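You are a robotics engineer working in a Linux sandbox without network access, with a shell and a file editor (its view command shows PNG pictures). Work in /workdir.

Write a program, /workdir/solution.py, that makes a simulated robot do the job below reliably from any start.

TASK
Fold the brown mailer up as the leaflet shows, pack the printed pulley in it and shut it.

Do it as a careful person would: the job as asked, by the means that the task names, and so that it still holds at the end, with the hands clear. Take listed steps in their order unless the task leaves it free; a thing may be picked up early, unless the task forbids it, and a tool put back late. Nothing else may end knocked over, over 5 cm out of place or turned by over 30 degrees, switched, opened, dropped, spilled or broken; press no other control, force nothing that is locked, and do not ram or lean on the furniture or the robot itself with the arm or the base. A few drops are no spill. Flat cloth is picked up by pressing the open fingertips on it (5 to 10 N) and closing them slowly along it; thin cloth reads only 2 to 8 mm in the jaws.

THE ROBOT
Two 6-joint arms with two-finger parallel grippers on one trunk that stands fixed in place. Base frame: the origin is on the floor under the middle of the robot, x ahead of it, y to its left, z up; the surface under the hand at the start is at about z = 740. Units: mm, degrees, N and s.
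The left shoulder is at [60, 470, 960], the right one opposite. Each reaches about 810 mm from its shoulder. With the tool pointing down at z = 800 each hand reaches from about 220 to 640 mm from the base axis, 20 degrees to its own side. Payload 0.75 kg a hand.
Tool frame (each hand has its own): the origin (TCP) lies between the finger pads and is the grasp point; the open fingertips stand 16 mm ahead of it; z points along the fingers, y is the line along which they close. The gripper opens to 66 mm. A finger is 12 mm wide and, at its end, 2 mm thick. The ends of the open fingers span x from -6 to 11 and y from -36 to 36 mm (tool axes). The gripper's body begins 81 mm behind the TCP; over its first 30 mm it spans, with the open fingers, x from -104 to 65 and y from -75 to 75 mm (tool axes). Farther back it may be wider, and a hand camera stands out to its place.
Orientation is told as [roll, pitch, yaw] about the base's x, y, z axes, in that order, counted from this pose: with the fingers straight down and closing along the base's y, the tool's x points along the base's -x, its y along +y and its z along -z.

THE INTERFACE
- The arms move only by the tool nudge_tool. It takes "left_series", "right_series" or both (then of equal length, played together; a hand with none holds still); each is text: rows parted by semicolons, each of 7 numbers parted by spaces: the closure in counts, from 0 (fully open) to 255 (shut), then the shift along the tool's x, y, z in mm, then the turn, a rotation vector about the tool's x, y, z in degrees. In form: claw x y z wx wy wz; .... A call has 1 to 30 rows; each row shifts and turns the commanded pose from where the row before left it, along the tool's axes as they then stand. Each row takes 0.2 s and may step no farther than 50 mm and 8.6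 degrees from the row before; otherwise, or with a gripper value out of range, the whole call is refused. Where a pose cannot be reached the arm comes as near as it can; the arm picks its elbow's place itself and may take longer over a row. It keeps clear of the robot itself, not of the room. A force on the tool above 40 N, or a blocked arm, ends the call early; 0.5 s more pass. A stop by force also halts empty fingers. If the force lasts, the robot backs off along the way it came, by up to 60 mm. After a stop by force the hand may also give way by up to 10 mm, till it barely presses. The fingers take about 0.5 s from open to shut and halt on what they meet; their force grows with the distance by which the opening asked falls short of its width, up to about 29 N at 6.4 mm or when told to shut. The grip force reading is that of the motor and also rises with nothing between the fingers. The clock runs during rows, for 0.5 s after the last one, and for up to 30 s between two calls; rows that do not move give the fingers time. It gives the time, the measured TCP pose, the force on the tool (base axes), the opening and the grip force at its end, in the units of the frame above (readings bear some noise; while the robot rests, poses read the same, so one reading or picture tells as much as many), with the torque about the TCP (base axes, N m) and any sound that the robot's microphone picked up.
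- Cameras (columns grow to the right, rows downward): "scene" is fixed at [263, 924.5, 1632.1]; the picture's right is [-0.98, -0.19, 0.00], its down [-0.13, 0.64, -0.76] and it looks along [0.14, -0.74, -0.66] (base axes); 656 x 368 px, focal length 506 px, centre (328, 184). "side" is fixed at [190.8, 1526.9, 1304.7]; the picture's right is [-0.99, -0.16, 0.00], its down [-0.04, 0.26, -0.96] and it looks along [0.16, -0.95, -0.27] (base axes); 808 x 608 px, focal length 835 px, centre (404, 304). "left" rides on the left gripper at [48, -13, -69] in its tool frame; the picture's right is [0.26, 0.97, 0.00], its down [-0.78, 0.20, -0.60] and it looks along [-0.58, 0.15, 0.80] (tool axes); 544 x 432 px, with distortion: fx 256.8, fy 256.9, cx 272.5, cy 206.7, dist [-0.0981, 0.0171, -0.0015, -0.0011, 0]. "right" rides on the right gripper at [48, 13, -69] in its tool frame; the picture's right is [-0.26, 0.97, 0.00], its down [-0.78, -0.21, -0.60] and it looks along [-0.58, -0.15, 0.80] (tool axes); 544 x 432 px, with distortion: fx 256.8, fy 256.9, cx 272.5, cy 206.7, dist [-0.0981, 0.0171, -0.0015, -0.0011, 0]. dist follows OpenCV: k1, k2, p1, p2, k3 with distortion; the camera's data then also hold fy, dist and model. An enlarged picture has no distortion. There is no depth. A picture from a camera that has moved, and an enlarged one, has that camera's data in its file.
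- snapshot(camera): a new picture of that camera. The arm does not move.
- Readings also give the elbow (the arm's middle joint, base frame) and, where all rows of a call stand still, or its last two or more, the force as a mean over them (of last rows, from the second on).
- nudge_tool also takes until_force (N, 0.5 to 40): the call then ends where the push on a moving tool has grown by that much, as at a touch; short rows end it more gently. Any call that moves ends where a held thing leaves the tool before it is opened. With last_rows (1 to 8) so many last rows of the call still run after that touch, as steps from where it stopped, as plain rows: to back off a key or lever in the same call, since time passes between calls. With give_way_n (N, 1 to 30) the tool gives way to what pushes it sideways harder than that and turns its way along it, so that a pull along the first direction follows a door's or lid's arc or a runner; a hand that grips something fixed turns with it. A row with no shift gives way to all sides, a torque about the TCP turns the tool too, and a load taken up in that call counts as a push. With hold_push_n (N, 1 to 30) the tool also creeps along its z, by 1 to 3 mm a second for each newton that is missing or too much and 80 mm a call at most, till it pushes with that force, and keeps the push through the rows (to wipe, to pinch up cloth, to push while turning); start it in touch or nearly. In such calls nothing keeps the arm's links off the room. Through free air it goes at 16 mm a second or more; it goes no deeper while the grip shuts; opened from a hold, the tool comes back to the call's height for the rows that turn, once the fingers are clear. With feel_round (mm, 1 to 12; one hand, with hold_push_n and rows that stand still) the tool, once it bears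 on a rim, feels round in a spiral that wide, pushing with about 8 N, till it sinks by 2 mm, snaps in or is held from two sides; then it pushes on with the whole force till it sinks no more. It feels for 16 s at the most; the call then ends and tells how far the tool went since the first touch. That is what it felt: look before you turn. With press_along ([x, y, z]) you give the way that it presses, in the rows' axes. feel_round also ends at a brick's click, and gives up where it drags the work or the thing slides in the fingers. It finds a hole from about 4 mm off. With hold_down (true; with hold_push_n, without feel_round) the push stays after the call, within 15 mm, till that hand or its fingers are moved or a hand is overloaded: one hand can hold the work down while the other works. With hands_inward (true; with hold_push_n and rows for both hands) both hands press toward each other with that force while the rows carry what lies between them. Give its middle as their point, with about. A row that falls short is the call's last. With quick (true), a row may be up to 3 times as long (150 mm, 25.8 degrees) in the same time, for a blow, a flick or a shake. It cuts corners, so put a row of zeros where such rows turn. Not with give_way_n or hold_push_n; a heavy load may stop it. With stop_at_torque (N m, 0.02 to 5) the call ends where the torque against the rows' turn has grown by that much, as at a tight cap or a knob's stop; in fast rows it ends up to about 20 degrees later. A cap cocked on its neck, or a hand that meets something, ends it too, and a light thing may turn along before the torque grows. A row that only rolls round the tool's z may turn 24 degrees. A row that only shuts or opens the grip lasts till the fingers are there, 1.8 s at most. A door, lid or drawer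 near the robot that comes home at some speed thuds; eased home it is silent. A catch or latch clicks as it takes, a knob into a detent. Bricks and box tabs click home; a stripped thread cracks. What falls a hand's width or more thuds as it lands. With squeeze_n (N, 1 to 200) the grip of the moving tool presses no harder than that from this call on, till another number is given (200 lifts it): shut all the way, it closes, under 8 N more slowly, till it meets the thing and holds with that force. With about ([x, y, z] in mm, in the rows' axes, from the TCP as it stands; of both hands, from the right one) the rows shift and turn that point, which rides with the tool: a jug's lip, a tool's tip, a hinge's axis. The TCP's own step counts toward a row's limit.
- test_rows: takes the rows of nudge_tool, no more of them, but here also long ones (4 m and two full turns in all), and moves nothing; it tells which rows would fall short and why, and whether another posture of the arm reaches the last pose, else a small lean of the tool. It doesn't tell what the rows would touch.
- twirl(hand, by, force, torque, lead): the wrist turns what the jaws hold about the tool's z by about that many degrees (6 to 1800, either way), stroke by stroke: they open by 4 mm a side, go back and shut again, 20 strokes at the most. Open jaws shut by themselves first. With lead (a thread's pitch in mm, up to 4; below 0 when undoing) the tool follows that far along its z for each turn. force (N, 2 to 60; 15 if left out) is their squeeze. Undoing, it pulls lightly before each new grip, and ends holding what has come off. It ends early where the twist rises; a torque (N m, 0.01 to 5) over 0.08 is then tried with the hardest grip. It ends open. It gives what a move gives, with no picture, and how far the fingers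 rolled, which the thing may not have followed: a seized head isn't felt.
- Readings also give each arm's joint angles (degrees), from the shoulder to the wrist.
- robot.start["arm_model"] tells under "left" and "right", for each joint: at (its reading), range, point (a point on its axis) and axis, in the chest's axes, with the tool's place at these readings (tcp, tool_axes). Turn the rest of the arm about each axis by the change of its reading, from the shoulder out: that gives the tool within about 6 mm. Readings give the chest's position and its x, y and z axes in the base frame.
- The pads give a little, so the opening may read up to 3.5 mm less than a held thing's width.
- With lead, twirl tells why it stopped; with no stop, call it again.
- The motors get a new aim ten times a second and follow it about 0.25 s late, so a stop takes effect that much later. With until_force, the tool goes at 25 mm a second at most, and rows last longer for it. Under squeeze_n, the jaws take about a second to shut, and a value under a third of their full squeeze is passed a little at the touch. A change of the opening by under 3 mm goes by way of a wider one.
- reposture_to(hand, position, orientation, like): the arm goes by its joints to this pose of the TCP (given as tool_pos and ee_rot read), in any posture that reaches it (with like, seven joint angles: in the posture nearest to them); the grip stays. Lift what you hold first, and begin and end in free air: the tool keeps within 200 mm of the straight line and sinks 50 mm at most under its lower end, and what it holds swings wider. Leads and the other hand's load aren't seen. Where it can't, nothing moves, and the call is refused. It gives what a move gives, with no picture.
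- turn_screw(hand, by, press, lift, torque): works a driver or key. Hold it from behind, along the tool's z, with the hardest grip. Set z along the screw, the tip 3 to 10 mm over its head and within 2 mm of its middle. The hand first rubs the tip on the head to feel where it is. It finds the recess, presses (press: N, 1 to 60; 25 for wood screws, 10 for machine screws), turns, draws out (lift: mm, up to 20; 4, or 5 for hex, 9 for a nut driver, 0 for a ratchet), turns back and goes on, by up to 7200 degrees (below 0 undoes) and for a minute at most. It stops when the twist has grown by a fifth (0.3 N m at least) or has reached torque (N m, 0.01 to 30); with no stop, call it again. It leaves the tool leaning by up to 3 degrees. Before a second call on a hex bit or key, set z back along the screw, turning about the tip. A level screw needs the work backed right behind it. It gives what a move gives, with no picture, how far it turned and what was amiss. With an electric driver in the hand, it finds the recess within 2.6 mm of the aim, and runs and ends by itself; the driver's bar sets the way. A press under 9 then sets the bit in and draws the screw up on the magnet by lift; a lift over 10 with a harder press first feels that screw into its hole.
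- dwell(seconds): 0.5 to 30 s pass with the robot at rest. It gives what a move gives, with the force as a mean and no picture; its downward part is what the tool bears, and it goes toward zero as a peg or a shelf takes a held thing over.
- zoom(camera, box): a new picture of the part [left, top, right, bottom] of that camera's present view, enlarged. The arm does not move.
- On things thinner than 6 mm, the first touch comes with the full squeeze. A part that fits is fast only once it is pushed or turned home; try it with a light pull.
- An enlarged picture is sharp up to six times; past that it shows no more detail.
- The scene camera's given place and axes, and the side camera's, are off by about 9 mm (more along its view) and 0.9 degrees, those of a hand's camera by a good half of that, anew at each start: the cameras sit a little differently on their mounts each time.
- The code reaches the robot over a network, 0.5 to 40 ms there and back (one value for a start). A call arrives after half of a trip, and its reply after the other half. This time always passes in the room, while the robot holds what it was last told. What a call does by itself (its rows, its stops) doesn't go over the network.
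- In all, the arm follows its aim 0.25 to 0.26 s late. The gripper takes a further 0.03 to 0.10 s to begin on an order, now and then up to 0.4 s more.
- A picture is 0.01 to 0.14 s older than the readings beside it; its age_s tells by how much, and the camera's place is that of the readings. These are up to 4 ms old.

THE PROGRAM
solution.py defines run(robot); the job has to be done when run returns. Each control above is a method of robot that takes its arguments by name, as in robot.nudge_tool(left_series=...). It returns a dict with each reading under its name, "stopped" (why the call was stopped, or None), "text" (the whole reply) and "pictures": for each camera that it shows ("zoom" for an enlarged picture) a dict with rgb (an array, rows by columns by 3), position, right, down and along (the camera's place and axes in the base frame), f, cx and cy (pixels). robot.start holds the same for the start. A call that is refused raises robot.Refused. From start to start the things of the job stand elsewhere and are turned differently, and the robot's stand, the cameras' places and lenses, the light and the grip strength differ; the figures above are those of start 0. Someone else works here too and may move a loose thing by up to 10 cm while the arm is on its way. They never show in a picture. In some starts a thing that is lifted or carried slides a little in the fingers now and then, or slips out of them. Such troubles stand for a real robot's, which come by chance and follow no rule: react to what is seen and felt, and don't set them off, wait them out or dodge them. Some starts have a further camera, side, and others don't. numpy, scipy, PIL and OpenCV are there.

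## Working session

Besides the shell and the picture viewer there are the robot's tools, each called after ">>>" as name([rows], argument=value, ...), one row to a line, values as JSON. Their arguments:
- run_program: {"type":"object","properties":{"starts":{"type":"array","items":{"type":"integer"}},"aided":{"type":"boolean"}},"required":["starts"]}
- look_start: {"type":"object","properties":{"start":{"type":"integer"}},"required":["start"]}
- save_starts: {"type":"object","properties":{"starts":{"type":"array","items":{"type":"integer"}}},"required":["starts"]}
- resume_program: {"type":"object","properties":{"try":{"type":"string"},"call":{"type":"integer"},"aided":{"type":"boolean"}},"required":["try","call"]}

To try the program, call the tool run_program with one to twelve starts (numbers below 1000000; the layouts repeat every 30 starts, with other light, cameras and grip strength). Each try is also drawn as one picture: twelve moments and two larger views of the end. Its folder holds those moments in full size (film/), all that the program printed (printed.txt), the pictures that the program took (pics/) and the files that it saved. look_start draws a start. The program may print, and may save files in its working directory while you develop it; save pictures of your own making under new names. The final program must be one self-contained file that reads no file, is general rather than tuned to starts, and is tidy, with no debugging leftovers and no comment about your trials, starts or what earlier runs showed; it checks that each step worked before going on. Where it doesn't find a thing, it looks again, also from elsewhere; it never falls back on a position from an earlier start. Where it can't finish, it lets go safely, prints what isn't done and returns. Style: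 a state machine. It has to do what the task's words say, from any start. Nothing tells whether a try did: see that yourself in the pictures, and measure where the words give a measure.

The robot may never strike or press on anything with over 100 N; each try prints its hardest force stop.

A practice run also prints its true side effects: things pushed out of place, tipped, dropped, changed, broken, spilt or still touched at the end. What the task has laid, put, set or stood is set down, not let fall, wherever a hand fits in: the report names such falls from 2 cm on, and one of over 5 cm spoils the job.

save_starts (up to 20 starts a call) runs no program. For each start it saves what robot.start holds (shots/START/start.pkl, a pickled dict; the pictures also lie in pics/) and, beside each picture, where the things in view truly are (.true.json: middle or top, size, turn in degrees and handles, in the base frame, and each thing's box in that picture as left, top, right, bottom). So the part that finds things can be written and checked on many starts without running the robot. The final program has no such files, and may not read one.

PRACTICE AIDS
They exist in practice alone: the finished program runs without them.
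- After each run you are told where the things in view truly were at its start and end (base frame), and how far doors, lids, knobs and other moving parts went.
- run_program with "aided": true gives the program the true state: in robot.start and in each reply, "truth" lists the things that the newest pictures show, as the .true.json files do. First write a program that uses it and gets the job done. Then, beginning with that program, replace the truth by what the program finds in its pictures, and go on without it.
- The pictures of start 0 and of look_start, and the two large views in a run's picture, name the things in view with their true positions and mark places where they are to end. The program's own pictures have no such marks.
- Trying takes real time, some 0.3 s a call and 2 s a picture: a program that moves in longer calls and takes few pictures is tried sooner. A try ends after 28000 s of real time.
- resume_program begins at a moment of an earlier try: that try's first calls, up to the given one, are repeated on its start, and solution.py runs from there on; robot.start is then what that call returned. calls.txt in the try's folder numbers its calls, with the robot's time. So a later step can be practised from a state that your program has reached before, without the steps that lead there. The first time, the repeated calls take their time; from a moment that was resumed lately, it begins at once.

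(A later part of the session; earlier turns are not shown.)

View /workdir/pics/m.png

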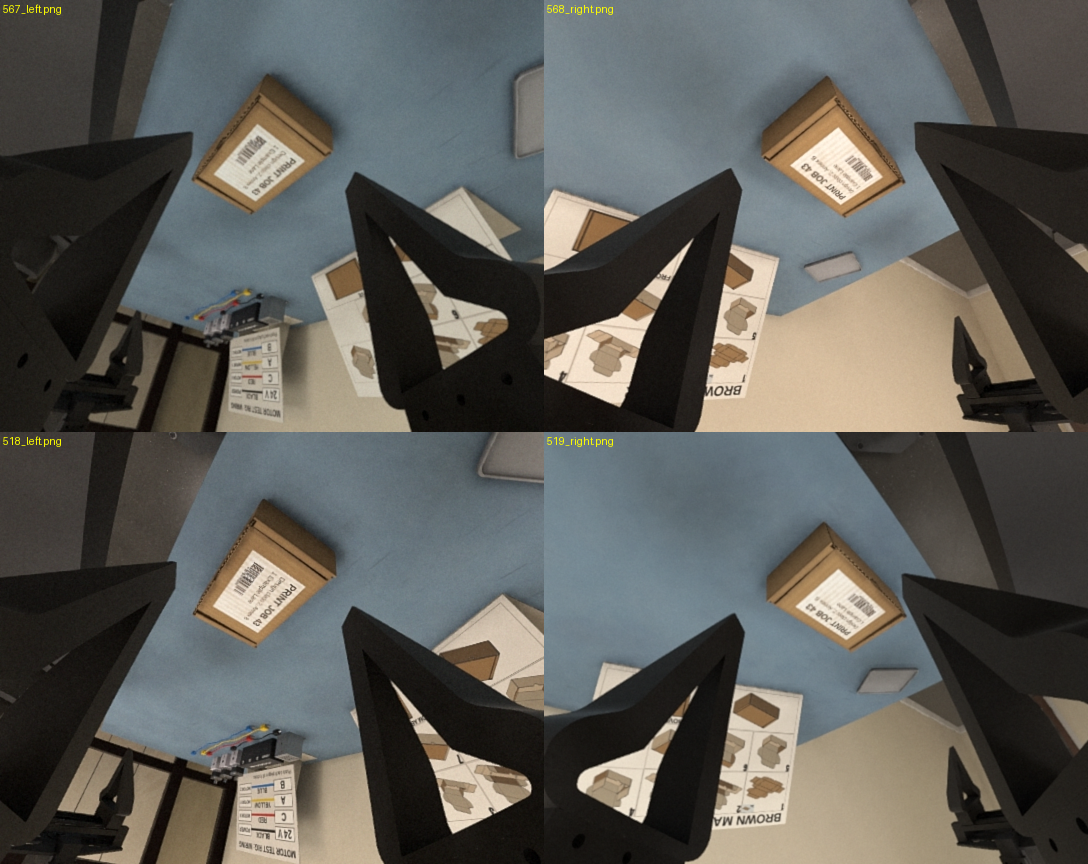

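View /workdir/runs/100_start810229/film.png

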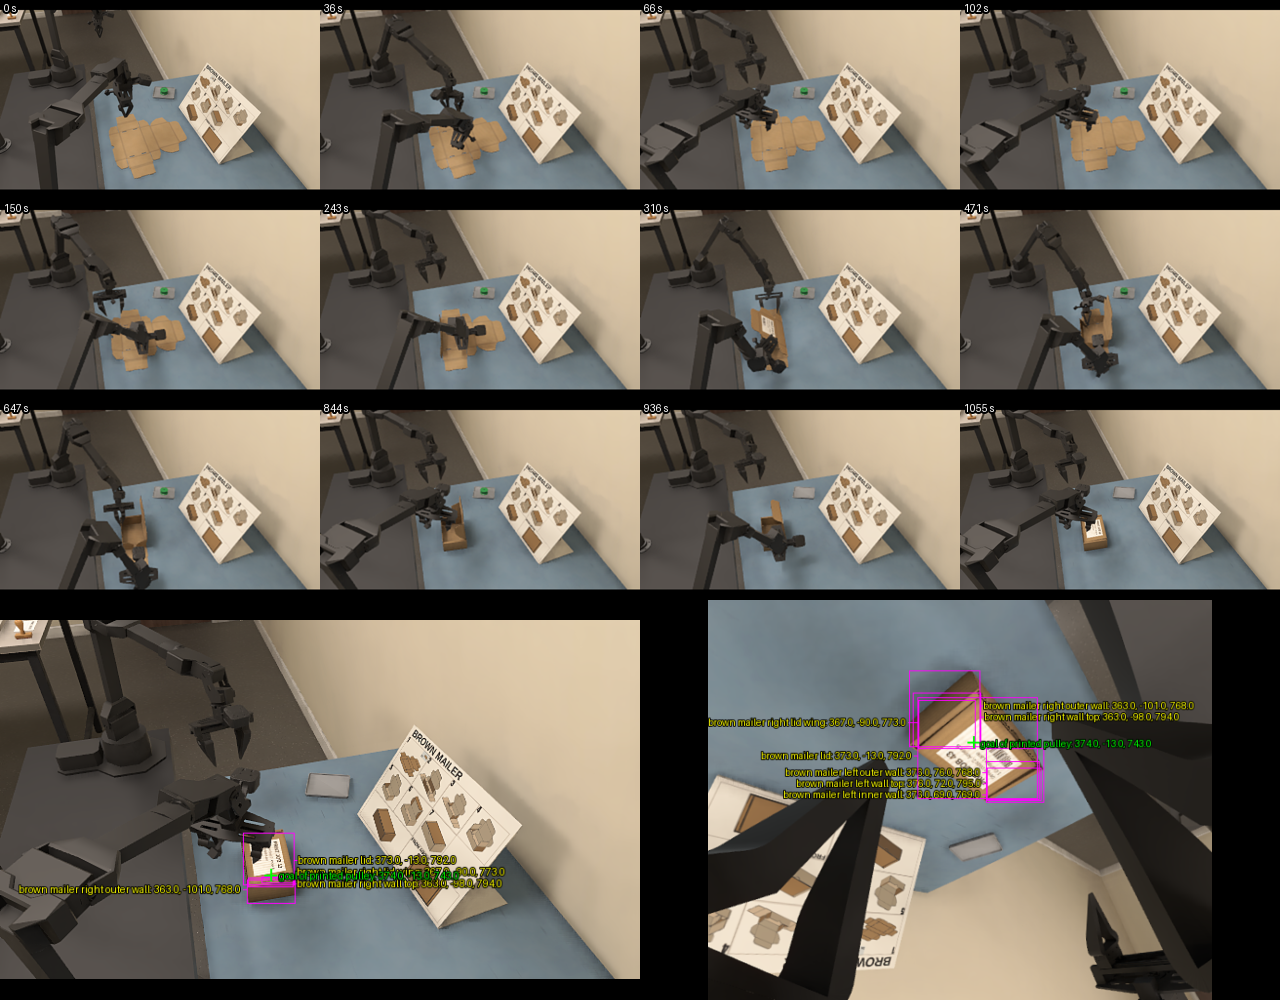

